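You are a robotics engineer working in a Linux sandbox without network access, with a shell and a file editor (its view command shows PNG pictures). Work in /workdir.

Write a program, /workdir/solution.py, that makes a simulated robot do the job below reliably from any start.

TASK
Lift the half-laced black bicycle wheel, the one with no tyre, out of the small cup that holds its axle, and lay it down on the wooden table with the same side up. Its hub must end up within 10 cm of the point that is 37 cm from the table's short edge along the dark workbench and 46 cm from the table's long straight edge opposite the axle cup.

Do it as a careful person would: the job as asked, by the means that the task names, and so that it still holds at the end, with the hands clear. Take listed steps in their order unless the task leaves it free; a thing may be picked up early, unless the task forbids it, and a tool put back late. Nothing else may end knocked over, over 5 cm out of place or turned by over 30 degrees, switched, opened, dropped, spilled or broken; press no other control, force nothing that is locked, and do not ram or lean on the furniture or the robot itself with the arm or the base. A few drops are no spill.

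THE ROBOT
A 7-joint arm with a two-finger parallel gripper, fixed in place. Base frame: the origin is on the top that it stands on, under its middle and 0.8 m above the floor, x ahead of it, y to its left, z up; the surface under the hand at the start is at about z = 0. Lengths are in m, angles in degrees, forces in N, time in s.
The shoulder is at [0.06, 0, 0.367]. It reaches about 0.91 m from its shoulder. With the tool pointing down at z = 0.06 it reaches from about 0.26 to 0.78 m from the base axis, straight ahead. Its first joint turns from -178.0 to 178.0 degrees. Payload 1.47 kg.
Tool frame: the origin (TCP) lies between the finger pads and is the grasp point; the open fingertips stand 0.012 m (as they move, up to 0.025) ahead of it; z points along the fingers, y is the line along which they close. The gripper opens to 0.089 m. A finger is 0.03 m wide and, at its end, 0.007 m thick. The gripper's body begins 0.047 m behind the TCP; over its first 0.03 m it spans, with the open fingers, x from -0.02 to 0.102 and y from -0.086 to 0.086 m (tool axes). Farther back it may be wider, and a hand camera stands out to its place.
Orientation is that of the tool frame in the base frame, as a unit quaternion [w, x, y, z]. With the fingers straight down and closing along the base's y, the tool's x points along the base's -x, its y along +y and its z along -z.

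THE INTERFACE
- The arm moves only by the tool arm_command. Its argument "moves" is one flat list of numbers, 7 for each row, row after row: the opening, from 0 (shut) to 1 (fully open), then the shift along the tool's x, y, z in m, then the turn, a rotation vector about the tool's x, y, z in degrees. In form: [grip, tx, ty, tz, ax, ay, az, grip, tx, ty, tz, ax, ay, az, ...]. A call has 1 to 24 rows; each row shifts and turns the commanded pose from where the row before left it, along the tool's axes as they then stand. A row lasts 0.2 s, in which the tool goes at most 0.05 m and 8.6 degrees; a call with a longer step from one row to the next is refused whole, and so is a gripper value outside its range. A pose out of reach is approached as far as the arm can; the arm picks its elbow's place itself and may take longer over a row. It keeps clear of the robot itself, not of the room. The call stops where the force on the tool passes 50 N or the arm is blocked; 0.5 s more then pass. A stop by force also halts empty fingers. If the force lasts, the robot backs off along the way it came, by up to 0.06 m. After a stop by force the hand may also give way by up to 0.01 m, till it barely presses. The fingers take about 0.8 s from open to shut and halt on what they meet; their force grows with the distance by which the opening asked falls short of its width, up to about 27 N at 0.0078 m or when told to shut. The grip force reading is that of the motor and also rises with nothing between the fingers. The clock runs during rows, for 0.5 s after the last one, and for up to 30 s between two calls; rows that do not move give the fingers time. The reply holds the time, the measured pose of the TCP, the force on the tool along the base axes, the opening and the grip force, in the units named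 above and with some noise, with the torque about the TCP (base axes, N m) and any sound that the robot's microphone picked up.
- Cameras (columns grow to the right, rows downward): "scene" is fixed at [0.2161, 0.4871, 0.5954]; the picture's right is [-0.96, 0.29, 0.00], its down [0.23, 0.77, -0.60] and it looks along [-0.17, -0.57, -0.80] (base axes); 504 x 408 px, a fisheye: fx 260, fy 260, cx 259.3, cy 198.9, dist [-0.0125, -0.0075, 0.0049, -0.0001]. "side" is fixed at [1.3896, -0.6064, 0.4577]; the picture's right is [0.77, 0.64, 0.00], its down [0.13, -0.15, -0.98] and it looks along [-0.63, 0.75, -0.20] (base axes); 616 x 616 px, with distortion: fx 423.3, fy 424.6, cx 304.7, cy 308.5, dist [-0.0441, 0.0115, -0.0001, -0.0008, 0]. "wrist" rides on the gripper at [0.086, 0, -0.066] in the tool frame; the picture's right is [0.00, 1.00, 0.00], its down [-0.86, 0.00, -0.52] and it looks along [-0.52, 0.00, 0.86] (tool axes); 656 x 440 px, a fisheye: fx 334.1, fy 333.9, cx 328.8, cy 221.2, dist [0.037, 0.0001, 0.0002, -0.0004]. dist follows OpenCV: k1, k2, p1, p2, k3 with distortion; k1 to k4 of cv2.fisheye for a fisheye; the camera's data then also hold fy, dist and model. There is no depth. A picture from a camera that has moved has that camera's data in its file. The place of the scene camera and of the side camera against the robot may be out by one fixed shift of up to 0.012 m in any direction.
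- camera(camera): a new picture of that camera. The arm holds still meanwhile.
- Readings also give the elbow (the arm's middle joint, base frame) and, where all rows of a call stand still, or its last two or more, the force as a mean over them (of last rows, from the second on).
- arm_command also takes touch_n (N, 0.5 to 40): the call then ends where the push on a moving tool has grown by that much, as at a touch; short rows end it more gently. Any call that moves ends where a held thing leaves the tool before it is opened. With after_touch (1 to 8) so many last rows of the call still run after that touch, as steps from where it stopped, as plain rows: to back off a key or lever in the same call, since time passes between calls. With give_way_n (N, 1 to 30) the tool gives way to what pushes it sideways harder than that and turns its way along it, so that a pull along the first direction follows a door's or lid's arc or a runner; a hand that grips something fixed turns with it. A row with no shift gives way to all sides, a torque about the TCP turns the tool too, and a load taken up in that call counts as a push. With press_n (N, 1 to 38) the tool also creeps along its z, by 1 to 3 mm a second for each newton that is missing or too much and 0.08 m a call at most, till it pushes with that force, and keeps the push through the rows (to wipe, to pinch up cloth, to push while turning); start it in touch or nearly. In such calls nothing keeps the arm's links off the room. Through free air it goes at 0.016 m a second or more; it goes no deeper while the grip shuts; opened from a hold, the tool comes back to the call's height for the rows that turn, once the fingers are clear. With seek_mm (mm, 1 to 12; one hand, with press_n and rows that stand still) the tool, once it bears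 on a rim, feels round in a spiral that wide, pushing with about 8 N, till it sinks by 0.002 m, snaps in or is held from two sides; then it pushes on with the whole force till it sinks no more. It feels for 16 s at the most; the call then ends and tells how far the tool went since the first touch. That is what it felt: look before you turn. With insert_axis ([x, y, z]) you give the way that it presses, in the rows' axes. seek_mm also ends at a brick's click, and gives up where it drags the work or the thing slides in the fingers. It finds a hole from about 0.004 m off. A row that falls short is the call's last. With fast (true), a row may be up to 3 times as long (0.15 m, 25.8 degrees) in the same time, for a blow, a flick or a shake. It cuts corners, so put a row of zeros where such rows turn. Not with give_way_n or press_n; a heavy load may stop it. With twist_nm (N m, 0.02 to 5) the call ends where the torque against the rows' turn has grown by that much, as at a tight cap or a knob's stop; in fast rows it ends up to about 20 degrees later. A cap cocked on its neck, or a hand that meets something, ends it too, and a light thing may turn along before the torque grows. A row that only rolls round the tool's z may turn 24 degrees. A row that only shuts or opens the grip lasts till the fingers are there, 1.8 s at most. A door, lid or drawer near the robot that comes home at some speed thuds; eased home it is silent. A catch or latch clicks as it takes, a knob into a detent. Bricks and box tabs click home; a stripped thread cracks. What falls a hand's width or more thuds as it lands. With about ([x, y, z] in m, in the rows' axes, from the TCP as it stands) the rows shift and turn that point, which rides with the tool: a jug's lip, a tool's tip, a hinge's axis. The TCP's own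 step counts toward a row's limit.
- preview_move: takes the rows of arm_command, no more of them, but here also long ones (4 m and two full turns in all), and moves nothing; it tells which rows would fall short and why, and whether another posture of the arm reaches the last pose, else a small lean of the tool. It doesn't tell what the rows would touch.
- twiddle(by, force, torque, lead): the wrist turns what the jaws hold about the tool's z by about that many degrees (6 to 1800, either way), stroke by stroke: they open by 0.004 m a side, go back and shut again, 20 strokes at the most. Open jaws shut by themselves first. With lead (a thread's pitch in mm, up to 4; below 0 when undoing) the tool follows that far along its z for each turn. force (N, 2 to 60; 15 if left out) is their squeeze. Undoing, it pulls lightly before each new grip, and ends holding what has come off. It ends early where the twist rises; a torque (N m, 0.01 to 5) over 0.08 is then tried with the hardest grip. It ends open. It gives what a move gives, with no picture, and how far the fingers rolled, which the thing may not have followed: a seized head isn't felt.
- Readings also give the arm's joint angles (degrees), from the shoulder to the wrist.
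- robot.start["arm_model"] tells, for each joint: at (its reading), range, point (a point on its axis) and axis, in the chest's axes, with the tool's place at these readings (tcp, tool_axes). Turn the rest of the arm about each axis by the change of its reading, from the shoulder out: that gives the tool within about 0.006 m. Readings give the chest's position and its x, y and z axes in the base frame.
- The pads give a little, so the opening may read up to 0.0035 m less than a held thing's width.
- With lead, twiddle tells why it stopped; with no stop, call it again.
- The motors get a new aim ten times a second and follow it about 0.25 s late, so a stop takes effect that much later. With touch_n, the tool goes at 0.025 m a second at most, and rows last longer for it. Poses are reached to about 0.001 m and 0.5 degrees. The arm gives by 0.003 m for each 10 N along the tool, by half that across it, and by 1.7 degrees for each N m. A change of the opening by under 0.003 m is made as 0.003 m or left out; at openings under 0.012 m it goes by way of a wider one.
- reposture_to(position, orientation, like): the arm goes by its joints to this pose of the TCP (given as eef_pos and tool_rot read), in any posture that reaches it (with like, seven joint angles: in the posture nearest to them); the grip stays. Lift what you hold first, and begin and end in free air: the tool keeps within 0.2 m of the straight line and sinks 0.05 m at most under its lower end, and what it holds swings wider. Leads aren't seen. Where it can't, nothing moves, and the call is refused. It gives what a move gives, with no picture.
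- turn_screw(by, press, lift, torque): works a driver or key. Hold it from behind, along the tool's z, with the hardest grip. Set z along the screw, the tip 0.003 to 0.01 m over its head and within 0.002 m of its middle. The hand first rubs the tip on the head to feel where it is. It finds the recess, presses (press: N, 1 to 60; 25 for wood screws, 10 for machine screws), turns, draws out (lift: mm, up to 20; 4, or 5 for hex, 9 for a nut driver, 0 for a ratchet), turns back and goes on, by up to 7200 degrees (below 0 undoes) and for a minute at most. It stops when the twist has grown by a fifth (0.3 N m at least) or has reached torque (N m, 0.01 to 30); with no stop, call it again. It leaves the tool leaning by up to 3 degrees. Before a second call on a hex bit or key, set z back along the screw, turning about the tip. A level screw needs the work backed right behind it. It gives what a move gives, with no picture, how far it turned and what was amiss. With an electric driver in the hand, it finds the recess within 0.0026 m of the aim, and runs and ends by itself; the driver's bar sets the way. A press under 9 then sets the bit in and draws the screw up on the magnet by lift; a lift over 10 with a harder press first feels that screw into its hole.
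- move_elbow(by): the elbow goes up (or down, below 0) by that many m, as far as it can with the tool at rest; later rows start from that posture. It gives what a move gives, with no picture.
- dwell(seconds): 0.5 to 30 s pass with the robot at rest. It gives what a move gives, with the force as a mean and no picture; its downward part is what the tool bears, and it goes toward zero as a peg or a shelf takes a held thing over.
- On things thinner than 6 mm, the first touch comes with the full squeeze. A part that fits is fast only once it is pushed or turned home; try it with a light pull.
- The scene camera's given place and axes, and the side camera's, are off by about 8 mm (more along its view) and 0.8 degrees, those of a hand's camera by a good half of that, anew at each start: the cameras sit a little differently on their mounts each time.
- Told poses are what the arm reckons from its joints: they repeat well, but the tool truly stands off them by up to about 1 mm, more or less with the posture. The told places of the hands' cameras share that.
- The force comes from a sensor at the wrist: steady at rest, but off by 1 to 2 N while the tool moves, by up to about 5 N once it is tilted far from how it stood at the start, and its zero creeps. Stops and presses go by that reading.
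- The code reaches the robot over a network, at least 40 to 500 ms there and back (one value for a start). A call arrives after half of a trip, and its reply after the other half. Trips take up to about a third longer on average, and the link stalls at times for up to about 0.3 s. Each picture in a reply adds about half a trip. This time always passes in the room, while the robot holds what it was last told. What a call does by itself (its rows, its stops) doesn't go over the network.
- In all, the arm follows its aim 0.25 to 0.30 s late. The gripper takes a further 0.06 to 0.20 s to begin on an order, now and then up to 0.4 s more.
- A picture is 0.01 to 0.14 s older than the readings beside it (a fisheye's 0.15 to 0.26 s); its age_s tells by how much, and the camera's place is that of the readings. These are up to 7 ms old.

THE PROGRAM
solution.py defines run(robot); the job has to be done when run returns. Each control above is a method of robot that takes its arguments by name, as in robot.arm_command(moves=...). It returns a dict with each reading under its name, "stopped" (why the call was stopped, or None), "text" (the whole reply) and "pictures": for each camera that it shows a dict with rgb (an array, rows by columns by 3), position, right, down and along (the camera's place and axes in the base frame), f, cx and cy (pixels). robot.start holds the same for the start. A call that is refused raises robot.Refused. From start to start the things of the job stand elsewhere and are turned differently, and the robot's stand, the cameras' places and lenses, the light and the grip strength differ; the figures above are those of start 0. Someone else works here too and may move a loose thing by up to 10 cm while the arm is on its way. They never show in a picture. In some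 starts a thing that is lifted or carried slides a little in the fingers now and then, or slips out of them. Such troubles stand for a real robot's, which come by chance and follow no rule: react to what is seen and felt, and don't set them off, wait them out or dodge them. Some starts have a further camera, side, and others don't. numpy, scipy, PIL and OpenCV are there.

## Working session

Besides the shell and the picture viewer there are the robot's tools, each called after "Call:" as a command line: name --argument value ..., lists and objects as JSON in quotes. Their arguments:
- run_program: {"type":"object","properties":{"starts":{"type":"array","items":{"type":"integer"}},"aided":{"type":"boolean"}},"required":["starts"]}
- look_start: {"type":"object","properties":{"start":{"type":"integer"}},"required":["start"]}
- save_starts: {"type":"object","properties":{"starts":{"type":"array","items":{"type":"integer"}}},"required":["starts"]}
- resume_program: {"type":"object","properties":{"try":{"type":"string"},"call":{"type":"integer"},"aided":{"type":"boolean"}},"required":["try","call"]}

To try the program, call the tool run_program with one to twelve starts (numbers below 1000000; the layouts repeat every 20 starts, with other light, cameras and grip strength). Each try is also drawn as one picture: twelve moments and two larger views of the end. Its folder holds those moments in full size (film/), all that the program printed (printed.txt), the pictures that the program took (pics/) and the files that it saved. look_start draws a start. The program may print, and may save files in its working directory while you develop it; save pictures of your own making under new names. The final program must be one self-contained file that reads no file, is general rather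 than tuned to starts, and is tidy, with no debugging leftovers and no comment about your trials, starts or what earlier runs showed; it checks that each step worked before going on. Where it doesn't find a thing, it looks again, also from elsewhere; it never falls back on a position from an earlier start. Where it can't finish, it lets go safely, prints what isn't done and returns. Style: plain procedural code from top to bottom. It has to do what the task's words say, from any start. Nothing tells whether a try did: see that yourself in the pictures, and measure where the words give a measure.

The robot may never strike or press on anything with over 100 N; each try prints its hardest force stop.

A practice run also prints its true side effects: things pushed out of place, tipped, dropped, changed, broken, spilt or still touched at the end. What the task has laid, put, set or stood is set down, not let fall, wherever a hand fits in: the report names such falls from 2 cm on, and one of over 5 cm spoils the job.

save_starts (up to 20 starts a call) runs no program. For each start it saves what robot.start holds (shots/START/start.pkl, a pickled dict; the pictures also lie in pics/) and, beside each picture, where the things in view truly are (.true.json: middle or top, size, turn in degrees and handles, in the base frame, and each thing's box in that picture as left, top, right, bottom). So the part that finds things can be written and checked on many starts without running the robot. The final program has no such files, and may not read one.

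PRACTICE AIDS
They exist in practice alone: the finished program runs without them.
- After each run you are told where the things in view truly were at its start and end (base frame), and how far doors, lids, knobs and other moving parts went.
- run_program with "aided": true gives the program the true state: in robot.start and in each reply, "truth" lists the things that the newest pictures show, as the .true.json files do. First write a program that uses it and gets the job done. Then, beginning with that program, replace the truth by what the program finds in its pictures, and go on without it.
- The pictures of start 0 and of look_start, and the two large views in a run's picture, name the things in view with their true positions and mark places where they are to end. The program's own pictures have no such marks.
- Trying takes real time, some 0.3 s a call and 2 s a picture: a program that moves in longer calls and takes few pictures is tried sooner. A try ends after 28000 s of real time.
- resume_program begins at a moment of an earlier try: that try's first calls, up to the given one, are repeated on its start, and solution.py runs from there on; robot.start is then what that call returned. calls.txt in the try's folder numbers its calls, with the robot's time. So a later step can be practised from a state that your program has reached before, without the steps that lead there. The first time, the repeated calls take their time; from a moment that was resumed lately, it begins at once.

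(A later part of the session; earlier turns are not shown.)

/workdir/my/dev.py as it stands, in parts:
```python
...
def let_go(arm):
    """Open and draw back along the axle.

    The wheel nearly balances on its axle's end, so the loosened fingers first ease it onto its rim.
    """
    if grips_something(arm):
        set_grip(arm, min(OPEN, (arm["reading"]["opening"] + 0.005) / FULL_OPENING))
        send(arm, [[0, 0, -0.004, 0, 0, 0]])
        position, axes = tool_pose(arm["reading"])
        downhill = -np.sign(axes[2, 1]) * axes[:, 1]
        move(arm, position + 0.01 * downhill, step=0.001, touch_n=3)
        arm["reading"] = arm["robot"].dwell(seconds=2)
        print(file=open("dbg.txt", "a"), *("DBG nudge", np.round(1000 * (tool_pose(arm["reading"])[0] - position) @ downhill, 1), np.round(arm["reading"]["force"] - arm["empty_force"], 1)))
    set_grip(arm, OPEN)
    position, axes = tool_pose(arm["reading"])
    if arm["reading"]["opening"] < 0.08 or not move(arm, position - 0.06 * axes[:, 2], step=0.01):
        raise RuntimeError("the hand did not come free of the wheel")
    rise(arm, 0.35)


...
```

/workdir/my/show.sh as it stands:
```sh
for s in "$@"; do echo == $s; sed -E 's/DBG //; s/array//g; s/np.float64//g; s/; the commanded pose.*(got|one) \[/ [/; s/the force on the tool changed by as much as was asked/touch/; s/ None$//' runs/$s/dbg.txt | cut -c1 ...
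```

```bash
cd /workdir && bash my/show.sh 027_start615035 027_start7 027_start88134 027_start3104 | grep -v "shows\|^lean" | cut -c1-115; grep -c "stop" runs/027_*/dbg.txt; grep -h nudge runs/027_*/dbg.txt; grep -h "fine" runs/027_*/dbg.txt | sed -E 's/array|np.float64//g' | cut -c1-70
```

```text
== 027_start615035
fine (([0.621 , 0.1517, 0.078 ]), (-135.0), (11.0), ([ 1.,  2., 11., -7.,  9.,  7.]))
weigh 49.3 [0.6133, 0.1431, 0.1384] [0.1, 0.7, 0.2] [-0.11, 0.02, -0.01] 0.0888 0.1
truth look [0.619, 0.15, 0.077] 11 [-0.071, 0.226]
slide 0.001 31.4
weigh 57.3 [0.6125, 0.1423, 0.1595] [-0.1, 0.6, -8.5] [-0.16, 0.04, -0.03] 0.0347 23.8
truth look [0.619, 0.149, 0.099] 9 [-0.036, 0.234]
slide 0.0 28.8
weigh 64.1 [0.577, 0.1053, 0.1509] [-0.1, 0.5, -8.3] [-0.13, 0.06, -0.01] 0.0339 22.0
truth look [0.584, 0.112, 0.085] 9 [-0.044, 0.215]
slide 0.005 31.6
weigh 73.3 [0.5376, -0.0032, 0.1485] [0.2, 0.6, -8.6] [-0.16, 0.09, -0.02] 0.0339 21.6
truth look [0.544, 0.004, 0.083] 8 [-0.048, 0.214]
slide 0.004 32.7
truth stop [0.509, -0.091, 0.078] 8 [-0.048, 0.203]
stop stopped in row 23: touch [0.5027, -0.0981, 0.1479] [-0.1, 0.3, -8.4] 0.0328
weigh 83.0 [0.5025, -0.0979, 0.1482] [-0.1, 0.3, -8.5] [-0.1, 0.05, -0.02] 0.0328 19.7
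truth look [0.509, -0.091, 0.078] 8 [-0.048, 0.203]
slide 0.009 31.5
weigh 90.3 [0.4799, -0.1593, 0.1479] [0.3, 0.5, -8.6] [-0.14, 0.1, -0.02] 0.0328 19.5
stop stopped in row 5: touch [0.4799, -0.1588, 0.1448] [0.0, 0.4, -8.7] 0.0328
weigh 93.5 [0.4801, -0.1591, 0.1451] [0.2, 0.4, -8.8] [-0.12, 0.09, -0.02] 0.0328 19.9
weigh 96.1 [0.4804, -0.1595, 0.1449] [0.1, 0.0, -0.2] [-0.15, 0.07, -0.03] 0.0328 19.6
stop stopped in row 9: touch [0.4759, -0.1636, 0.1455] [0.6, 1.2, 0.5] 0.0381
nudge 5.8 [0.4 0.3 0.2]
fine (([ 0.4925, -0.1567,  0.0753]), (-110.0), (10.3), ([ 1.,  2., 11., -7.,  9.,  7.]))
== 027_start7
fine (([0.6203, 0.1503, 0.0772]), (-135.0), (11.0), ([-2.,  0.,  0., -1., -1.,  8.]))
weigh 40.1 [0.6112, 0.1417, 0.1371] [0.1, 0.2, -0.1] [-0.02, 0.02, -0.01] 0.0889 0.1
truth look [0.619, 0.15, 0.077] 11 [-0.071, 0.226]
slide 0.001 33.9
weigh 45.9 [0.6108, 0.1409, 0.1585] [0.1, 0.0, -8.9] [-0.05, 0.09, 0.0] 0.035 27.2
truth look [0.618, 0.148, 0.098] 10 [-0.039, 0.235]
slide 0.001 33.5
truth stop [0.603, 0.132, 0.074] 7 [-0.051, 0.2]
stop stopped in row 8: touch [0.5926, 0.1228, 0.1559] [0.0, 0.3, 2.2] 0.0361
weigh 50.8 [0.5917, 0.1226, 0.1546] [0.0, 0.3, 1.3] [-0.01, -0.02, -0.01] 0.0304 27.3
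weigh 51.9 [0.5917, 0.1226, 0.1546] [0.0, 0.2, 1.4] [0.01, -0.03, -0.01] 0.0304 27.5
weigh 53.0 [0.5917, 0.1226, 0.1546] [0.1, 0.1, 1.3] [0.02, -0.03, 0.0] 0.0304 26.9
nudge 10.0 [ 0.   0.  -0.1]
fine (([0.6007, 0.1306, 0.0744]), (-140.0), (10.4), ([-2.,  0.,  0., -1., -1.,  8.]))
weigh 103.2 [0.5913, 0.1233, 0.1343] [0.3, 0.1, -0.4] [-0.01, 0.04, 0.0] 0.0885 0.0
truth look [0.599, 0.131, 0.074] 10 [-0.069, 0.217]
slide 0.001 34.6
weigh 109.2 [0.589, 0.122, 0.1452] [0.3, 0.2, -8.9] [-0.08, 0.11, 0.0] 0.035 27.0
truth look [0.597, 0.129, 0.085] 10 [-0.058, 0.228]
slide 0.001 32.8
weigh 116.9 [0.5473, 0.0147, 0.1483] [0.4, 0.2, -8.9] [-0.08, 0.11, 0.01] 0.035 26.7
truth look [0.555, 0.022, 0.088] 10 [-0.051, 0.228]
slide 0.001 33.7
weigh 124.7 [0.5063, -0.0915, 0.1471] [0.2, 0.3, -9.0] [-0.1, 0.1, -0.01] 0.035 26.9
truth look [0.513, -0.084, 0.087] 9 [-0.051, 0.225]
slide 0.001 33.0
weigh 131.1 [0.4804, -0.1612, 0.149] [0.3, 0.3, -8.9] [-0.1, 0.11, 0.0] 0.035 26.4
stop stopped in row 11: touch [0.482, -0.1595, 0.1347] [0.1, 0.2, -8.9] 0.035
weigh 135.0 [0.4822, -0.1599, 0.1349] [0.2, 0.0, -8.9] [-0.06, 0.1, 0.0] 0.035 26.6
weigh 137.0 [0.4823, -0.1602, 0.1347] [0.2, -0.3, -1.4] [-0.11, 0.04, 0.01] 0.035 26.2
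stop stopped in row 5: touch [0.4799, -0.1616, 0.1354] [0.4, 0.9, 0.1] 0.0403
nudge 2.0 [-0.1  0.1  0. ]
fine (([ 0.4931, -0.1565,  0.0746]), (-115.0), (10.3), ([-2.,  0.,  0., -1., -1.,  8.]))
== 027_start88134
fine (([0.6901, 0.0803, 0.0773]), (-135.0), (11.0), ([ 2.,  0.,  7., -0.,  0., -1.]))
weigh 45.8 [0.6819, 0.0722, 0.1366] [0.1, -0.1, 0.2] [0.0, 0.03, 0.01] 0.0888 0.0
truth look [0.69, 0.08, 0.077] 11 [-0.071, 0.225]
slide 0.001 30.6
truth stop [0.691, 0.08, 0.078] 9 [-0.058, 0.214]
stop stopped in row 5: the held thing left the tool [0.6819, 0.0705, 0.1622] [-1.1, -0.8, -0.1] 0.0189
weigh 54.0 [0.6819, 0.0706, 0.1622] [-1.1, -0.9, 0.1] [-0.03, 0.04, -0.01] 0.0189 27.9
weigh 55.3 [0.6819, 0.0706, 0.1622] [-1.1, -0.9, 0.2] [-0.02, 0.02, -0.01] 0.0189 27.7
stop stopped in row 11: touch [0.6762, 0.0649, 0.1651] [0.7, 0.6, 0.5] 0.0237
nudge 7.6 [0.6 0.6 0.4]
fine (([0.6892, 0.0798, 0.0773]), (-136.0), (10.9), ([ 2.,  0.,  7., -0.,  0., -1.]))
weigh 111.7 [0.6804, 0.072, 0.1373] [0.2, 0.0, 0.2] [-0.02, 0.03, 0.0] 0.0883 0.0
truth look [0.689, 0.079, 0.077] 11 [-0.072, 0.226]
slide 0.003 30.8
weigh 118.6 [0.68, 0.0711, 0.1591] [0.1, 0.0, -8.4] [-0.07, 0.1, -0.01] 0.0347 28.1
truth look [0.688, 0.077, 0.098] 10 [-0.041, 0.237]
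slide 0.003 29.8
weigh 124.9 [0.6441, 0.036, 0.1507] [0.1, 0.1, -8.4] [-0.08, 0.1, -0.01] 0.0347 27.8
truth look [0.653, 0.042, 0.09] 10 [-0.049, 0.229]
slide 0.003 31.6
weigh 133.8 [0.5928, -0.0671, 0.149] [0.2, -0.1, -8.4] [-0.06, 0.1, 0.02] 0.0347 28.3
truth look [0.601, -0.061, 0.088] 10 [-0.051, 0.227]
slide 0.003 29.9
weigh 142.7 [0.5406, -0.1695, 0.1477] [0.2, 0.1, -8.7] [-0.1, 0.11, 0.0] 0.0347 27.6
truth look [0.549, -0.163, 0.087] 10 [-0.052, 0.226]
slide 0.003 28.6
weigh 149.9 [0.5047, -0.239, 0.1484] [0.1, 0.0, -8.4] [-0.07, 0.09, 0.0] 0.0347 27.6
stop stopped in row 9: touch [0.5065, -0.2381, 0.1355] [0.1, 0.4, -7.3] 0.0347
weigh 154.0 [0.5065, -0.2383, 0.1357] [0.3, 0.1, -8.5] [-0.08, 0.1, 0.0] 0.0347 28.1
weigh 156.3 [0.5064, -0.2381, 0.1355] [0.3, -0.7, -0.9] [-0.1, 0.02, -0.01] 0.0347 28.1
weigh 158.7 [0.5064, -0.2384, 0.1355] [-0.2, -0.4, 2.6] [-0.03, 0.03, 0.0] 0.0347 27.5
stop stopped in row 9: touch [0.5027, -0.2412, 0.1349] [0.5, -0.1, -0.1] 0.0392
nudge 3.6 [ 0.2  0.  -0.2]
fine (([ 0.5135, -0.2315,  0.0747]), (-140.0), (10.3), ([ 2.,  0.,  7., -0.,  0., -1.]))
== 027_start3104
fine (([0.6533, 0.1147, 0.0771]), (-135.0), (10.9), ([-0., -1., -6.,  2.,  2., -3.]))
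weigh 43.9 [0.6444, 0.1073, 0.1361] [0.1, 0.1, -0.3] [-0.02, 0.0, 0.02] 0.0887 0.1
truth look [0.654, 0.115, 0.077] 11 [-0.073, 0.227]
slide 0.001 28.8
weigh 50.2 [0.6437, 0.1065, 0.1579] [0.2, 0.1, -8.6] [-0.06, 0.11, 0.01] 0.0347 28.0
truth look [0.653, 0.113, 0.099] 10 [-0.04, 0.238]
slide 0.0 29.7
weigh 55.9 [0.6083, 0.0723, 0.1494] [0.0, 0.6, -8.6] [-0.14, 0.08, 0.0] 0.0347 28.1
truth look [0.618, 0.078, 0.09] 10 [-0.049, 0.229]
slide 0.001 30.4
weigh 64.4 [0.5623, -0.0335, 0.1482] [0.2, 0.4, -8.6] [-0.11, 0.11, 0.01] 0.0347 28.1
truth look [0.572, -0.027, 0.089] 10 [-0.049, 0.227]
slide 0.0 28.9
truth stop [0.568, -0.035, 0.082] 8 [-0.044, 0.208]
stop stopped in row 4: touch [0.5589, -0.042, 0.1485] [0.3, -0.2, -8.6] 0.0331
weigh 69.2 [0.5587, -0.0412, 0.1487] [0.1, -0.1, -8.8] [-0.02, 0.08, 0.01] 0.0331 27.8
truth look [0.568, -0.035, 0.082] 8 [-0.044, 0.208]
slide 0.008 32.3
weigh 77.7 [0.5145, -0.148, 0.1478] [0.1, 0.4, -8.6] [-0.11, 0.08, 0.0] 0.0331 27.5
truth look [0.524, -0.143, 0.081] 7 [-0.043, 0.205]
slide 0.008 31.6
weigh 83.6 [0.4917, -0.1961, 0.1484] [0.1, 0.2, -8.9] [-0.06, 0.1, 0.01] 0.0331 28.4
stop stopped in row 6: touch [0.492, -0.1949, 0.1416] [-0.3, 0.5, -7.6] 0.0331
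weigh 86.8 [0.4923, -0.1953, 0.1418] [0.0, 0.2, -8.5] [-0.08, 0.08, 0.0] 0.0331 28.2
weigh 89.1 [0.4924, -0.1952, 0.1414] [0.2, -0.3, -0.8] [-0.12, 0.0, 0.01] 0.0331 27.7
stop stopped in row 10: touch [0.4859, -0.2009, 0.1416] [0.6, 1.0, 0.2] 0.038
nudge 8.4 [0.2 0.6 0.5]
fine (([ 0.5039, -0.1972,  0.0742]), (-111.0), (10.4), ([-0., -1., -6.,  2.,  2., -3.]))
runs/027_start1069/dbg.txt:4
runs/027_start1073/dbg.txt:2
runs/027_start3104/dbg.txt:4
runs/027_start3119/dbg.txt:2
runs/027_start36/dbg.txt:2
runs/027_start4201/dbg.txt:2
runs/027_start4203/dbg.txt:2
runs/027_start48/dbg.txt:2
runs/027_start54/dbg.txt:4
runs/027_start615035/dbg.txt:4
runs/027_start7/dbg.txt:4
runs/027_start88134/dbg.txt:5
DBG nudge 6.2 [ 0.3 -0.4 -0.2]
DBG nudge 3.9 [ 0.4  0.1 -0.6]
DBG nudge 8.4 [0.2 0.6 0.5]
DBG nudge 5.0 [ 0.  -0.1  0.1]
DBG nudge 3.5 [0.2 0.2 0.2]
DBG nudge 3.2 [ 0.3  0.6 -0.9]
DBG nudge 2.9 [ 0.   0.  -0.2]
DBG nudge 4.7 [0.3 0.  0.2]
DBG nudge 5.9 [0.6 0.6 0.7]
DBG nudge 5.8 [0.4 0.3 0.2]
DBG nudge 10.0 [ 0.   0.  -0.1]
DBG nudge 2.0 [-0.1  0.1  0. ]
DBG nudge 7.6 [0.6 0.6 0.4]
DBG nudge 3.6 [ 0.2  0.  -0.2]
DBG fine (([0.618 , 0.151 , 0.0772]), (-136.0), (11.0), ([ 4., -1.,  9
DBG fine (([ 0.4888, -0.1608,  0.0745]), (-108.0), (10.3), ([ 4., -1.,
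DBG fine (([0.691 , 0.1498, 0.077 ]), (-135.0), (10.8), ([-2., -2.,  3
DBG fine (([ 0.5142, -0.1626,  0.0745]), (-140.0), (10.3), ([-2., -2.,
DBG fine (([0.6533, 0.1147, 0.0771]), (-135.0), (10.9), ([-0., -1., -6
DBG fine (([ 0.5039, -0.1972,  0.0742]), (-111.0), (10.4), ([-0., -1.,
DBG fine (([0.7267, 0.1144, 0.077 ]), (-135.0), (10.9), ([ 0., -2., -4
DBG fine (([ 0.5503, -0.1985,  0.0741]), (-140.0), (10.3), ([ 0., -2.,
DBG fine (([0.6906, 0.2207, 0.0767]), (-135.0), (10.9), ([  1.,  -4., 
DBG fine (([ 0.5151, -0.0899,  0.0741]), (-135.0), (10.2), ([  1.,  -4
DBG fine (([0.6891, 0.1505, 0.0772]), (-135.0), (11.0), ([ 1., -2., -0
DBG fine (([ 0.5116, -0.1669,  0.0746]), (-141.0), (10.2), ([ 1., -2.,
DBG fine (([0.6905, 0.1499, 0.0765]), (-135.0), (10.9), ([ 2.,  1.,  8
DBG fine (([ 0.5142, -0.163 ,  0.074 ]), (-139.0), (10.3), ([ 2.,  1.,
DBG fine (([0.657 , 0.1855, 0.0775]), (-135.0), (10.8), ([-1., -3., -0
DBG fine (([ 0.5059, -0.1194,  0.0751]), (-135.0), (10.3), ([-1., -3.,
DBG fine (([0.6892, 0.0804, 0.0768]), (-135.0), (10.9), ([-2.,  0.,  5
DBG fine (([ 0.5101, -0.2303,  0.0743]), (-147.0), (10.3), ([-2.,  0.,
DBG fine (([0.621 , 0.1517, 0.078 ]), (-135.0), (11.0), ([ 1.,  2., 11
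DBG fine (([ 0.4925, -0.1567,  0.0753]), (-110.0), (10.3), ([ 1.,  2.,
DBG fine (([0.6203, 0.1503, 0.0772]), (-135.0), (11.0), ([-2.,  0.,  0
DBG fine (([0.6007, 0.1306, 0.0744]), (-140.0), (10.4), ([-2.,  0.,  0
DBG fine (([ 0.4931, -0.1565,  0.0746]), (-115.0), (10.3), ([-2.,  0.,
DBG fine (([0.6901, 0.0803, 0.0773]), (-135.0), (11.0), ([ 2.,  0.,  7
DBG fine (([0.6892, 0.0798, 0.0773]), (-136.0), (10.9), ([ 2.,  0.,  7
DBG fine (([ 0.5135, -0.2315,  0.0747]), (-140.0), (10.3), ([ 2.,  0.,
```

```bash
cd /workdir && sed -i 's/move(arm, position + 0.01 \* downhill, step=0.001, touch_n=3)/move(arm, position + 0.015 * downhill, step=0.001, touch_n=3)/' my/dev.py && cat > my/stress.py <<'E'


# --- test harness: emulated slips near the cup
import os
_run = run
_rng = np.random.default_rng(int.from_bytes(os.urandom(4), "little"))
class _Wrap:
    def __init__(self, robot):
        self._r = robot; self.start = robot.start; self.Refused = robot.Refused; self.n = 0
    def _log(self, r, tag):
        for t in r.get("truth", []) or []:
            if t["name"] == "bicycle wheel":
                print("DBG truth", tag, t["centre"], t.get("tilt"), t["foot_top_z"], file=open("dbg.txt", "a"))
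    def camera(self, **k):
        return self._r.camera(**k)
    def dwell(self, **k):
        return self._r.dwell(**k)
    def reposture_to(self, **k):
        return self._r.reposture_to(**k)
    def arm_command(self, **k):
        rows = np.array(k["moves"]).reshape(-1, 7)
        inject = k.get("touch_n") == 6 and self.n < 2 and len(rows) > 7
        if inject:
            self.n += 1
            at = int(_rng.integers(0, 6))
            rows[at:at + 2, 0] = 0.415
            k["moves"] = rows.ravel().tolist()
            print("DBG inject row", at, "of", len(rows), file=open("dbg.txt", "a"))
        r = self._r.arm_command(**k)
        if inject:
            print("DBG after", r["stopped"] and r["stopped"][:30], r["eef_pos"], r["force"], r["opening"], file=open("dbg.txt", "a"))
            stopped = r["stopped"]
            r = self._r.arm_command(moves=[0, 0, 0, 0, 0, 0, 0]); r["stopped"] = stopped
            self._log(self._r.camera(camera="wrist"), "slip")
        return r
def run(robot):
    _run(_Wrap(robot))
E
cat my/dev.py my/stress.py > solution.py; python -c "import solution"; rm -rf __pycache__
```

```text
(no output)
```

Call:
run_program --starts '[4202,4204,4205,4206,4207,4208,4210,4211,4213,4214,4216,4218]' --aided true

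```text
start 4202: the program ran to its end; ended at 350 s after 211 calls; force stops 0; side effects: none; picture: runs/028_start4202/film.png
truly, at the start (base frame, m): bicycle wheel middle [0.655, 0.185, 0.077], turned -64.0 degrees; lacing table top [0.226, -0.028, 0.0], turned -45.0 degrees
truly, at the end (base frame, m): bicycle wheel middle [0.501, -0.111, 0.074], turned -64.0 degrees; lacing table top [0.226, -0.028, 0.0], turned -45.0 degrees
The wheel has not been laid at its place yet.
The wheel has not been laid at its place yet.
The wheel has not been laid at its place yet.
Done: the wheel lies on the table, its hub 2.8 cm from the goal.

start 4204: the program ran to its end; ended at 250 s after 162 calls; force stops 0; side effects: none; picture: runs/028_start4204/film.png
truly, at the start (base frame, m): bicycle wheel middle [0.655, 0.115, 0.077], turned -64.0 degrees; lacing table top [0.226, -0.099, 0.0], turned -45.0 degrees
truly, at the end (base frame, m): bicycle wheel middle [0.495, -0.192, 0.074], turned -63.0 degrees; lacing table top [0.226, -0.099, 0.0], turned -45.0 degrees
The wheel has not been laid at its place yet.
The wheel has not been laid at its place yet.
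Done: the wheel lies on the table, its hub 1.8 cm from the goal.

start 4205: the program ran to its end; ended at 302 s after 205 calls; force stops 0; side effects: none; picture: runs/028_start4205/film.png
truly, at the start (base frame, m): bicycle wheel middle [0.69, 0.15, 0.077], turned -64.0 degrees; lacing table top [0.262, -0.064, 0.0], turned -45.0 degrees
truly, at the end (base frame, m): bicycle wheel middle [0.52, -0.17, 0.074], turned -64.0 degrees; lacing table top [0.262, -0.064, 0.0], turned -45.0 degrees
The wheel has not been laid at its place yet.
The wheel has not been laid at its place yet.
The wheel has not been laid at its place yet.
Done: the wheel lies on the table, its hub 0.9 cm from the goal.

start 4206: the program ran to its end; ended at 241 s after 162 calls; force stops 0; side effects: none; picture: runs/028_start4206/film.png
truly, at the start (base frame, m): bicycle wheel middle [0.725, 0.115, 0.077], turned -64.0 degrees; lacing table top [0.297, -0.099, 0.0], turned -45.0 degrees
truly, at the end (base frame, m): bicycle wheel middle [0.548, -0.198, 0.074], turned -64.0 degrees; lacing table top [0.297, -0.099, 0.0], turned -45.0 degrees
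The wheel has not been laid at its place yet.
The wheel has not been laid at its place yet.
Done: the wheel lies on the table, its hub 0.1 cm from the goal.

start 4207: the program ran to its end; ended at 254 s after 166 calls; force stops 0; side effects: none; picture: runs/028_start4207/film.png
truly, at the start (base frame, m): bicycle wheel middle [0.619, 0.15, 0.077], turned -64.0 degrees; lacing table top [0.191, -0.064, 0.0], turned -45.0 degrees
truly, at the end (base frame, m): bicycle wheel middle [0.492, -0.159, 0.074], turned -68.0 degrees; lacing table top [0.191, -0.064, 0.0], turned -45.0 degrees
The wheel has not been laid at its place yet.
The wheel has not been laid at its place yet.
Done: the wheel lies on the table, its hub 5.0 cm from the goal.

start 4208: the program ran to its end; ended at 302 s after 162 calls; force stops 0; side effects: none; picture: runs/028_start4208/film.png
truly, at the start (base frame, m): bicycle wheel middle [0.655, 0.185, 0.077], turned -64.0 degrees; lacing table top [0.226, -0.028, 0.0], turned -45.0 degrees; spoke key middle [0.314, -0.497, 0.004], turned -45.0 degrees
truly, at the end (base frame, m): bicycle wheel middle [0.501, -0.115, 0.074], turned -64.0 degrees; lacing table top [0.226, -0.028, 0.0], turned -45.0 degrees
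The wheel has not been laid at its place yet.
The wheel has not been laid at its place yet.
Done: the wheel lies on the table, its hub 3.0 cm from the goal.

start 4210: the program ran to its end; ended at 233 s after 162 calls; force stops 0; side effects: none; picture: runs/028_start4210/film.png
truly, at the start (base frame, m): bicycle wheel middle [0.69, 0.15, 0.077], turned -64.0 degrees; lacing table top [0.262, -0.064, 0.0], turned -45.0 degrees
truly, at the end (base frame, m): bicycle wheel middle [0.512, -0.161, 0.074], turned -65.0 degrees; lacing table top [0.262, -0.064, 0.0], turned -45.0 degrees
The wheel has not been laid at its place yet.
The wheel has not been laid at its place yet.
Done: the wheel lies on the table, its hub 0.1 cm from the goal.

start 4211: the program ran to its end; ended at 287 s after 164 calls; force stops 0; side effects: none; picture: runs/028_start4211/film.png
truly, at the start (base frame, m): bicycle wheel middle [0.69, 0.15, 0.077], turned -64.0 degrees; lacing table top [0.262, -0.064, 0.0], turned -45.0 degrees
truly, at the end (base frame, m): bicycle wheel middle [0.518, -0.167, 0.074], turned -66.0 degrees; lacing table top [0.262, -0.064, 0.0], turned -45.0 degrees
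The wheel has not been laid at its place yet.
The wheel has not been laid at its place yet.
Done: the wheel lies on the table, its hub 0.8 cm from the goal.

start 4213: the program ran to its end; ended at 285 s after 166 calls; force stops 0; side effects: none; picture: runs/028_start4213/film.png
truly, at the start (base frame, m): bicycle wheel middle [0.69, 0.15, 0.077], turned -64.0 degrees; lacing table top [0.262, -0.064, 0.0], turned -45.0 degrees
truly, at the end (base frame, m): bicycle wheel middle [0.514, -0.162, 0.074], turned -68.0 degrees; lacing table top [0.262, -0.064, 0.0], turned -45.0 degrees
The wheel has not been laid at its place yet.
The wheel has not been laid at its place yet.
Done: the wheel lies on the table, its hub 0.2 cm from the goal.

start 4214: the program ran to its end; ended at 355 s after 246 calls; force stops 0; side effects: none; picture: runs/028_start4214/film.png
truly, at the start (base frame, m): bicycle wheel middle [0.69, 0.079, 0.077], turned -64.0 degrees; lacing table top [0.262, -0.134, 0.0], turned -45.0 degrees
truly, at the end (base frame, m): bicycle wheel middle [0.51, -0.231, 0.074], turned -65.0 degrees; lacing table top [0.262, -0.134, 0.0], turned -45.0 degrees
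The wheel has not been laid at its place yet.
The wheel has not been laid at its place yet.
The wheel has not been laid at its place yet.
The wheel has not been laid at its place yet.
Done: the wheel lies on the table, its hub 0.3 cm from the goal.

start 4216: the program ran to its end; ended at 247 s after 169 calls; force stops 0; side effects: none; picture: runs/028_start4216/film.png
truly, at the start (base frame, m): bicycle wheel middle [0.69, 0.221, 0.077], turned -64.0 degrees; lacing table top [0.262, 0.007, 0.0], turned -45.0 degrees
truly, at the end (base frame, m): bicycle wheel middle [0.529, -0.053, 0.074], turned -65.0 degrees; lacing table top [0.262, 0.007, 0.0], turned -45.0 degrees
The wheel has not been laid at its place yet.
The wheel has not been laid at its place yet.
Done: the wheel lies on the table, its hub 4.1 cm from the goal.

start 4218: the program ran to its end; ended at 254 s after 162 calls; force stops 0; side effects: none; picture: runs/028_start4218/film.png
truly, at the start (base frame, m): bicycle wheel middle [0.761, 0.15, 0.077], turned -64.0 degrees; lacing table top [0.332, -0.064, 0.0], turned -45.0 degrees; nipple dish middle [0.233, 0.248, 0.011], turned -45.0 degrees
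truly, at the end (base frame, m): bicycle wheel middle [0.583, -0.161, 0.074], turned -64.0 degrees; lacing table top [0.332, -0.064, 0.0], turned -45.0 degrees
The wheel has not been laid at its place yet.
The wheel has not been laid at its place yet.
Done: the wheel lies on the table, its hub 0.1 cm from the goal.
```

```bash
cd /workdir && for d in runs/028_*; do bash my/show.sh $(basename $d) | grep "==\|inject\|after\|truth\|fine\|nudge" | sed -E 's/, \(\[[- 0-9.,]*\]\)\)$//; s/stopped in row/r/; s/the force on th?e?//' | cut -c1-90 | tr '\n' '|' | sed 's/|inject/\n  inject/g'; echo; done
```

```text
== 028_start4202|fine (([0.6546, 0.1853, 0.0765]), (-135.0), (10.8)
  inject row 5 of 11|after r 7: the force on [0.6324, 0.1628, 0.1559] [1.9, 1.3, -1.1] 0.0375|truth slip [0.64, 0.17, 0.074] 4 [-0.03, 0.179]|nudge 14.0 [0.9 0.4 2.8]|fine (([0.6436, 0.1728, 0.0733]), (-71.0), (0.2)
  inject row 5 of 11|after r 7: the force on [0.6585, 0.1284, 0.1493] [0.8, 0.2, 0.4] 0.0372|truth slip [0.658, 0.135, 0.074] 10 [-0.058, 0.206]|nudge 14.8 [ 0.4  0.2 -0.2]|fine (([0.6451, 0.1354, 0.0738]), (-121.0), (10.3)|nudge 3.2 [ 0.  -0.4 -0.4]|fine (([0.637 , 0.1142, 0.0734]), (-108.0), (10.4)|nudge 4.3 [0.  0.2 0.1]|fine (([ 0.5024, -0.1115,  0.0741]), (-139.0), (10.2)|
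== 028_start4204|fine (([0.6552, 0.115 , 0.0773]), (-135.0), (10.9)
  inject row 1 of 10|after r 3: the force on [0.6443, 0.1031, 0.1583] [-0.4, -0.7, 0.1] 0.0375|truth slip [0.652, 0.11, 0.089] 9 [-0.046, 0.225]|nudge 15.1 [-0.1 -0.5  0.1]|fine (([0.6476, 0.1014, 0.0877]), (-133.0), (12.8)
  inject row 5 of 10|after r 7: the force on [0.6215, 0.074, 0.1633] [0.1, -0.3, 0.4] 0.0373|truth slip [0.63, 0.084, 0.074] 8 [-0.055, 0.204]|nudge 9.2 [ 0.3  0.1 -0.4]|fine (([0.6273, 0.0821, 0.0745]), (-138.0), (10.3)|nudge 3.7 [-0.3  0.1 -0.7]|fine (([ 0.4956, -0.1918,  0.0748]), (-138.0), (10.3)|
== 028_start4205|fine (([0.6937, 0.1503, 0.0787]), (-135.0), (11.2)
  inject row 2 of 11|after r 4: the force on [0.6787, 0.1356, 0.1592] [-0.9, -0.6, 0.2] 0.0372|truth slip [0.685, 0.143, 0.089] 9 [-0.047, 0.224]|nudge 13.9 [1.  1.2 0.9]|fine (([0.6845, 0.1366, 0.0887]), (-133.0), (12.9)
  inject row 2 of 10|after r 4: the force on [0.6695, 0.1193, 0.1686] [0.4, -0.3, 0.5] 0.0372|truth slip [0.673, 0.131, 0.074] 7 [-0.05, 0.199]|nudge 10.9 [0.1 0.  0.1]|fine (([0.6724, 0.1283, 0.0758]), (-139.0), (10.6)|nudge 4.9 [0.5 0.3 0.1]|fine (([0.639 , 0.0675, 0.0758]), (-137.0), (10.7)|nudge 3.1 [0.3 0.4 0.3]|fine (([ 0.5243, -0.1697,  0.0753]), (-100.0), (10.2)|
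== 028_start4206|fine (([0.7249, 0.1159, 0.0768]), (-135.0), (10.9)
  inject row 0 of 11|after r 2: the force on [0.7169, 0.1073, 0.1601] [0.4, -0.1, -0.2] 0.0371|truth slip [0.724, 0.113, 0.09] 8 [-0.034, 0.214]|nudge 13.8 [ 0.4  0.  -0.3]|fine (([0.7207, 0.1074, 0.0884]), (-132.0), (13.0)
  inject row 1 of 10|after r 3: the force on [0.7117, 0.0961, 0.1717] [1.2, -0.7, 1.5] 0.0371|truth slip [0.718, 0.103, 0.088] 6 [-0.028, 0.205]|nudge 15.0 [ 0.3 -0.3  0.2]|fine (([0.7121, 0.0975, 0.0854]), (-133.0), (12.6)|nudge 6.2 [-0.1  0.2  0.1]|fine (([ 0.548 , -0.1965,  0.0742]), (-139.0), (10.3)|
== 028_start4207|fine (([0.6184, 0.149 , 0.0771]), (-135.0), (11.0)
  inject row 0 of 10|after r 2: the force on [0.6084, 0.1386, 0.1582] [0.4, -0.1, 0.2] 0.0368|truth slip [0.619, 0.15, 0.077] 11 [-0.071, 0.225]|nudge 2.7 [0.7 0.8 0.8]|fine (([0.6182, 0.1482, 0.0772]), (-135.0), (10.9)
  inject row 2 of 10|after r 4: the force on [0.6024, 0.1341, 0.1569] [-2.0, -1.4, 0.4] 0.0372|truth slip [0.61, 0.141, 0.088] 8 [-0.046, 0.222]|nudge 14.6 [0.4 0.9 0.1]|fine (([0.6048, 0.1339, 0.0862]), (-135.0), (12.6)|nudge 1.6 [0.  0.3 0.1]|fine (([ 0.4919, -0.1603,  0.0743]), (-109.0), (10.3)|
== 028_start4208|fine (([0.655 , 0.1868, 0.0778]), (-136.0), (11.0)
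  inject row 5 of 11|after r 7: the force on [0.6288, 0.1615, 0.1552] [0.2, 0.0, 0.1] 0.0372|truth slip [0.64, 0.168, 0.074] 8 [-0.06, 0.209]|nudge 7.1 [0.3 0.5 0.1]|fine (([0.6364, 0.168 , 0.0752]), (-139.0), (10.4)
  inject row 4 of 23|after r 6: the force on [0.6189, 0.141, 0.1467] [-0.4, 0.1, 0.3] 0.0372|truth slip [0.628, 0.148, 0.074] 9 [-0.062, 0.211]|nudge 6.6 [0. 0. 0.]|fine (([0.6268, 0.1472, 0.0752]), (-139.0), (10.5)|nudge 5.6 [1.2 0.5 0.1]|fine (([ 0.503 , -0.114 ,  0.0757]), (-139.0), (10.4)|
== 028_start4210|fine (([0.6905, 0.1513, 0.0773]), (-135.0), (10.9)
  inject row 3 of 11|after r 5: the force on [0.6722, 0.132, 0.1567] [-0.2, -1.7, 0.7] 0.0377|truth slip [0.68, 0.138, 0.088] 9 [-0.048, 0.223]|nudge 12.5 [0.1 0.1 0.1]|fine (([0.6766, 0.1342, 0.0858]), (-134.0), (12.5)
  inject row 1 of 23|after r 3: the force on [0.665, 0.1186, 0.1567] [0.4, -0.3, 0.1] 0.0372|truth slip [0.674, 0.127, 0.074] 7 [-0.048, 0.197]|nudge 14.0 [1.8 1.4 0.2]|fine (([0.6702, 0.1251, 0.0745]), (-139.0), (10.3)|nudge 4.5 [ 0.1 -0.3  0.3]|fine (([ 0.5136, -0.1605,  0.0745]), (-140.0), (10.3)|
== 028_start4211|fine (([0.689 , 0.1499, 0.0776]), (-135.0), (10.9)
  inject row 5 of 11|after r 7: the force on [0.6652, 0.1272, 0.1569] [-1.0, -2.1, 1.8] 0.0378|truth slip [0.675, 0.134, 0.086] 10 [-0.056, 0.229]|nudge 10.8 [-0.2  0.   0.5]|fine (([0.6651, 0.126 , 0.0749]), (-141.0), (10.3)
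  inject row 3 of 24|after r 5: the force on [0.6496, 0.1055, 0.1481] [0.6, -0.6, 0.4] 0.0368|truth slip [0.659, 0.113, 0.074] 9 [-0.057, 0.206]|nudge 5.2 [-0.1  0.2  0. ]|fine (([0.6572, 0.1102, 0.0749]), (-139.0), (10.4)|nudge 3.8 [-0.4 -0.1 -0.4]|fine (([ 0.5177, -0.1675,  0.0749]), (-109.0), (10.4)|
== 028_start4213|fine (([0.69  , 0.1503, 0.0772]), (-135.0), (11.0)
  inject row 0 of 11|after r 2: the force on [0.682, 0.1413, 0.1599] [-0.1, 0.1, 0.4] 0.0425|truth slip [0.691, 0.151, 0.078] 9 [-0.062, 0.217]|nudge 10.3 [0.9 0.4 0.2]|fine (([0.6889, 0.1498, 0.0769]), (-136.0), (11.0)
  inject row 0 of 10|after r 2: the force on [0.6788, 0.1397, 0.1588] [-0.1, 0.0, 0.5] 0.0371|truth slip [0.69, 0.149, 0.077] 11 [-0.072, 0.226]|nudge 8.9 [1.  0.5 0.1]|fine (([0.6891, 0.1497, 0.0769]), (-135.0), (10.9)|nudge 4.1 [0.2 0.5 0.2]|fine (([ 0.5145, -0.1622,  0.0746]), (-138.0), (10.3)|
== 028_start4214|fine (([0.6901, 0.08  , 0.0767]), (-135.0), (10.7)
  inject row 4 of 10|after r 6: the force on [0.6699, 0.0566, 0.1591] [-0.6, -1.1, 2.3] 0.0371|truth slip [0.677, 0.063, 0.074] 6 [-0.033, 0.182]|nudge 13.0 [ 1.9  1.5 -0.5]|fine (([0.6727, 0.0576, 0.0738]), (-139.0), (10.3)
  inject row 3 of 24|after r 5: the force on [0.6555, 0.0343, 0.1448] [-0.1, -0.6, 0.2] 0.0371|truth slip [0.665, 0.042, 0.074] 9 [-0.061, 0.21]|nudge 6.9 [ 0.4 -0.3 -0.3]|fine (([0.6629, 0.0408, 0.0739]), (-139.0), (10.3)|nudge 4.6 [0.6 0.3 0.5]|fine (([0.6562, 0.0287, 0.0738]), (-139.0), (10.3)|nudge 5.0 [0.2 0.7 0.5]|fine (([ 0.6243, -0.0289,  0.074 ]), (-139.0), (10.3)|nudge 4.4 [0.3 0.  0.1]|fine (([ 0.5108, -0.2308,  0.074 ]), (-140.0), (10.2)|
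== 028_start4216|fine (([0.6914, 0.2194, 0.0769]), (-136.0), (11.0)
  inject row 2 of 10|after r 4: the force on [0.6752, 0.2033, 0.1553] [-1.0, -0.2, -0.1] 0.0375|truth slip [0.681, 0.211, 0.088] 10 [-0.053, 0.229]|nudge 12.5 [ 0.  -0.3 -0.3]|fine (([0.6781, 0.2033, 0.0857]), (-133.0), (12.5)
  inject row 2 of 24|after r 4: the force on [0.6698, 0.1908, 0.1592] [0.5, 0.7, 1.4] 0.0372|truth slip [0.675, 0.197, 0.074] 5 [-0.034, 0.183]|nudge 14.6 [ 0.  -0.2  0. ]|fine (([0.6706, 0.1916, 0.074 ]), (-139.0), (10.4)|nudge 9.3 [-0.3  0.1 -0.2]|fine (([ 0.5317, -0.0549,  0.0738]), (-139.0), (10.1)|
== 028_start4218|fine (([0.7618, 0.1503, 0.0762]), (-135.0), (10.8)
  inject row 2 of 10|after r 4: the force on [0.7462, 0.1348, 0.1572] [-2.3, -1.0, 3.7] 0.0374|truth slip [0.754, 0.141, 0.088] 9 [-0.047, 0.224]|nudge 13.5 [0.6 1.3 0.9]|fine (([0.7515, 0.1355, 0.086 ]), (-133.0), (12.6)
  inject row 0 of 10|after r 2: the force on [0.7453, 0.1266, 0.1699] [0.1, -2.0, 1.4] 0.0377|truth slip [0.752, 0.135, 0.088] 7 [-0.036, 0.211]|nudge 14.5 [-0.5  0.3 -0.2]|fine (([0.7497, 0.1296, 0.0847]), (-132.0), (12.3)|nudge 5.1 [0.3 0.9 0.9]|fine (([ 0.5842, -0.1613,  0.0737]), (-141.0), (10.3)|
```

```bash
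cd /workdir && bash my/show.sh 028_start4202 | head -20 | cut -c1-120;  bash my/show.sh 028_start4214 | sed -n 5,18p | cut -c1-120; bash my/show.sh 028_start4216 | sed -n 18,32p | cut -c1-120; ls runs/028_start4202/pics | grep png | head -14 | tr '\n' ' '; sed -n 28,46p runs/028_start4202/calls.txt | tr '\n' ';'
```

```text
== 028_start4202
fine (([0.6546, 0.1853, 0.0765]), (-135.0), (10.8), ([ 0.,  0., -3., -2., -4., -0.]))
shows 109 129 [0.  0.5]
lean -135.0 0.7674756165733675 [ 0.4778174  -0.12580942  0.        ] [ 0.50379817 -0.11080942  0.        ]
shows 79 91 [0.5 0.5]
weigh 44.6 [0.6465, 0.1768, 0.136] [0.1, -0.1, 0.2] [0.02, 0.04, 0.01] 0.0887 0.0
slide 0.001 33.4
weigh 51.4 [0.6456, 0.1759, 0.158] [0.1, -0.3, -8.5] [-0.01, 0.09, 0.01] 0.0348 27.8
slide 0.0 32.7
inject row 5 of 11
after stopped in row 7: the force on [0.6324, 0.1628, 0.1559] [1.9, 1.3, -1.1] 0.0375
truth slip [0.64, 0.17, 0.074] 4 [-0.03, 0.179]
stop stopped in row 7: touch [0.6322, 0.1614, 0.1568] [-1.1, -0.7, 4.5] 0.0253
weigh 58.3 [0.6322, 0.1613, 0.1568] [-1.3, -0.9, 4.5] [-0.09, 0.2, 0.01] 0.0253 28.1
weigh 59.6 [0.6322, 0.1612, 0.1568] [-0.9, -0.8, 4.1] [-0.1, 0.25, 0.01] 0.0253 28.0
weigh 60.8 [0.6322, 0.1612, 0.1568] [-1.3, -0.8, 4.6] [-0.12, 0.2, 0.01] 0.0253 28.4
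nudge 14.0 [0.9 0.4 2.8]
fine (([0.6436, 0.1728, 0.0733]), (-71.0), (0.2), ([ 0.,  0., -3., -2., -4., -0.]))
shows 127 134 [0.5 0.5]
shows 75 75 [0.5 0.5]
shows 74 87 [0.5 0.5]
weigh 38.1 [0.6827, 0.0723, 0.1375] [0.0, -0.1, 0.0] [0.01, -0.01, 0.0] 0.0887 0.1
slide 0.001 33.3
weigh 44.1 [0.6807, 0.0709, 0.1592] [0.2, -0.2, -8.7] [-0.04, 0.09, 0.0] 0.0347 27.4
slide 0.0 29.9
inject row 4 of 10
after stopped in row 6: the force on [0.6699, 0.0566, 0.1591] [-0.6, -1.1, 2.3] 0.0371
truth slip [0.677, 0.063, 0.074] 6 [-0.033, 0.182]
stop stopped in row 6: touch [0.6691, 0.0565, 0.1598] [-0.6, -0.9, 4.6] 0.019
weigh 49.4 [0.6691, 0.0564, 0.1598] [-0.7, -1.1, 4.5] [-0.09, 0.12, -0.01] 0.019 28.2
weigh 50.5 [0.6691, 0.0563, 0.1598] [-0.6, -1.1, 4.6] [-0.1, 0.13, -0.01] 0.019 28.1
weigh 51.5 [0.6691, 0.0563, 0.1598] [-0.5, -1.3, 4.6] [-0.1, 0.13, 0.0] 0.019 27.9
nudge 13.0 [ 1.9  1.5 -0.5]
fine (([0.6727, 0.0576, 0.0738]), (-139.0), (10.3), ([ 1.,  1.,  2., -9., -5.,  3.]))
nudge 12.5 [ 0.  -0.3 -0.3]
fine (([0.6781, 0.2033, 0.0857]), (-133.0), (12.5), ([ 3., -4., -2.,  3., -3.,  6.]))
shows 102 128 [0.5 0.5]
shows 75 85 [0.  0.5]
weigh 103.0 [0.6691, 0.1935, 0.1454] [0.0, 0.2, 0.1] [-0.03, 0.0, -0.01] 0.0887 0.0
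slide 0.001 23.3
weigh 109.0 [0.6668, 0.1923, 0.157] [0.1, 0.3, -8.6] [-0.14, 0.08, -0.01] 0.0348 28.1
slide 0.001 24.9
weigh 112.7 [0.6722, 0.1977, 0.1589] [0.2, 0.1, -8.3] [-0.09, 0.07, 0.0] 0.0348 27.5
slide 0.001 26.8
inject row 2 of 24
after stopped in row 4: the force on [0.6698, 0.1908, 0.1592] [0.5, 0.7, 1.4] 0.0372
truth slip [0.675, 0.197, 0.074] 5 [-0.034, 0.183]
stop stopped in row 4: touch [0.6696, 0.1902, 0.1617] [-1.4, -1.2, 5.7] 0.0192
weigh 117.8 [0.6695, 0.1902, 0.1617] [-1.5, -1.2, 5.7] [-0.24, 0.14, -0.02] 0.0192 28.1
000_scene.png 000_side.png 000_wrist.png 005_wrist.png 008_wrist.png 012_wrist.png 016_wrist.png 021_wrist.png 024_wrist.png 028_wrist.png 035_wrist.png 040_wrist.png 044_wrist.png 062_wrist.png 28 48.1 s camera;29 50.2 s arm_command;30 51.4 s dwell;31 52.7 s dwell;32 53.0 s camera;33 55.2 s arm_command;34 56.6 s arm_command;35 56.9 s camera;36 58.3 s dwell;37 59.6 s dwell;38 60.8 s dwell;39 62.4 s arm_command;40 63.7 s arm_command;41 67.7 s arm_command;42 70.4 s dwell;43 72.1 s arm_command;44 74.4 s arm_command;45 76.2 s arm_command;46 77.4 s arm_command;
```

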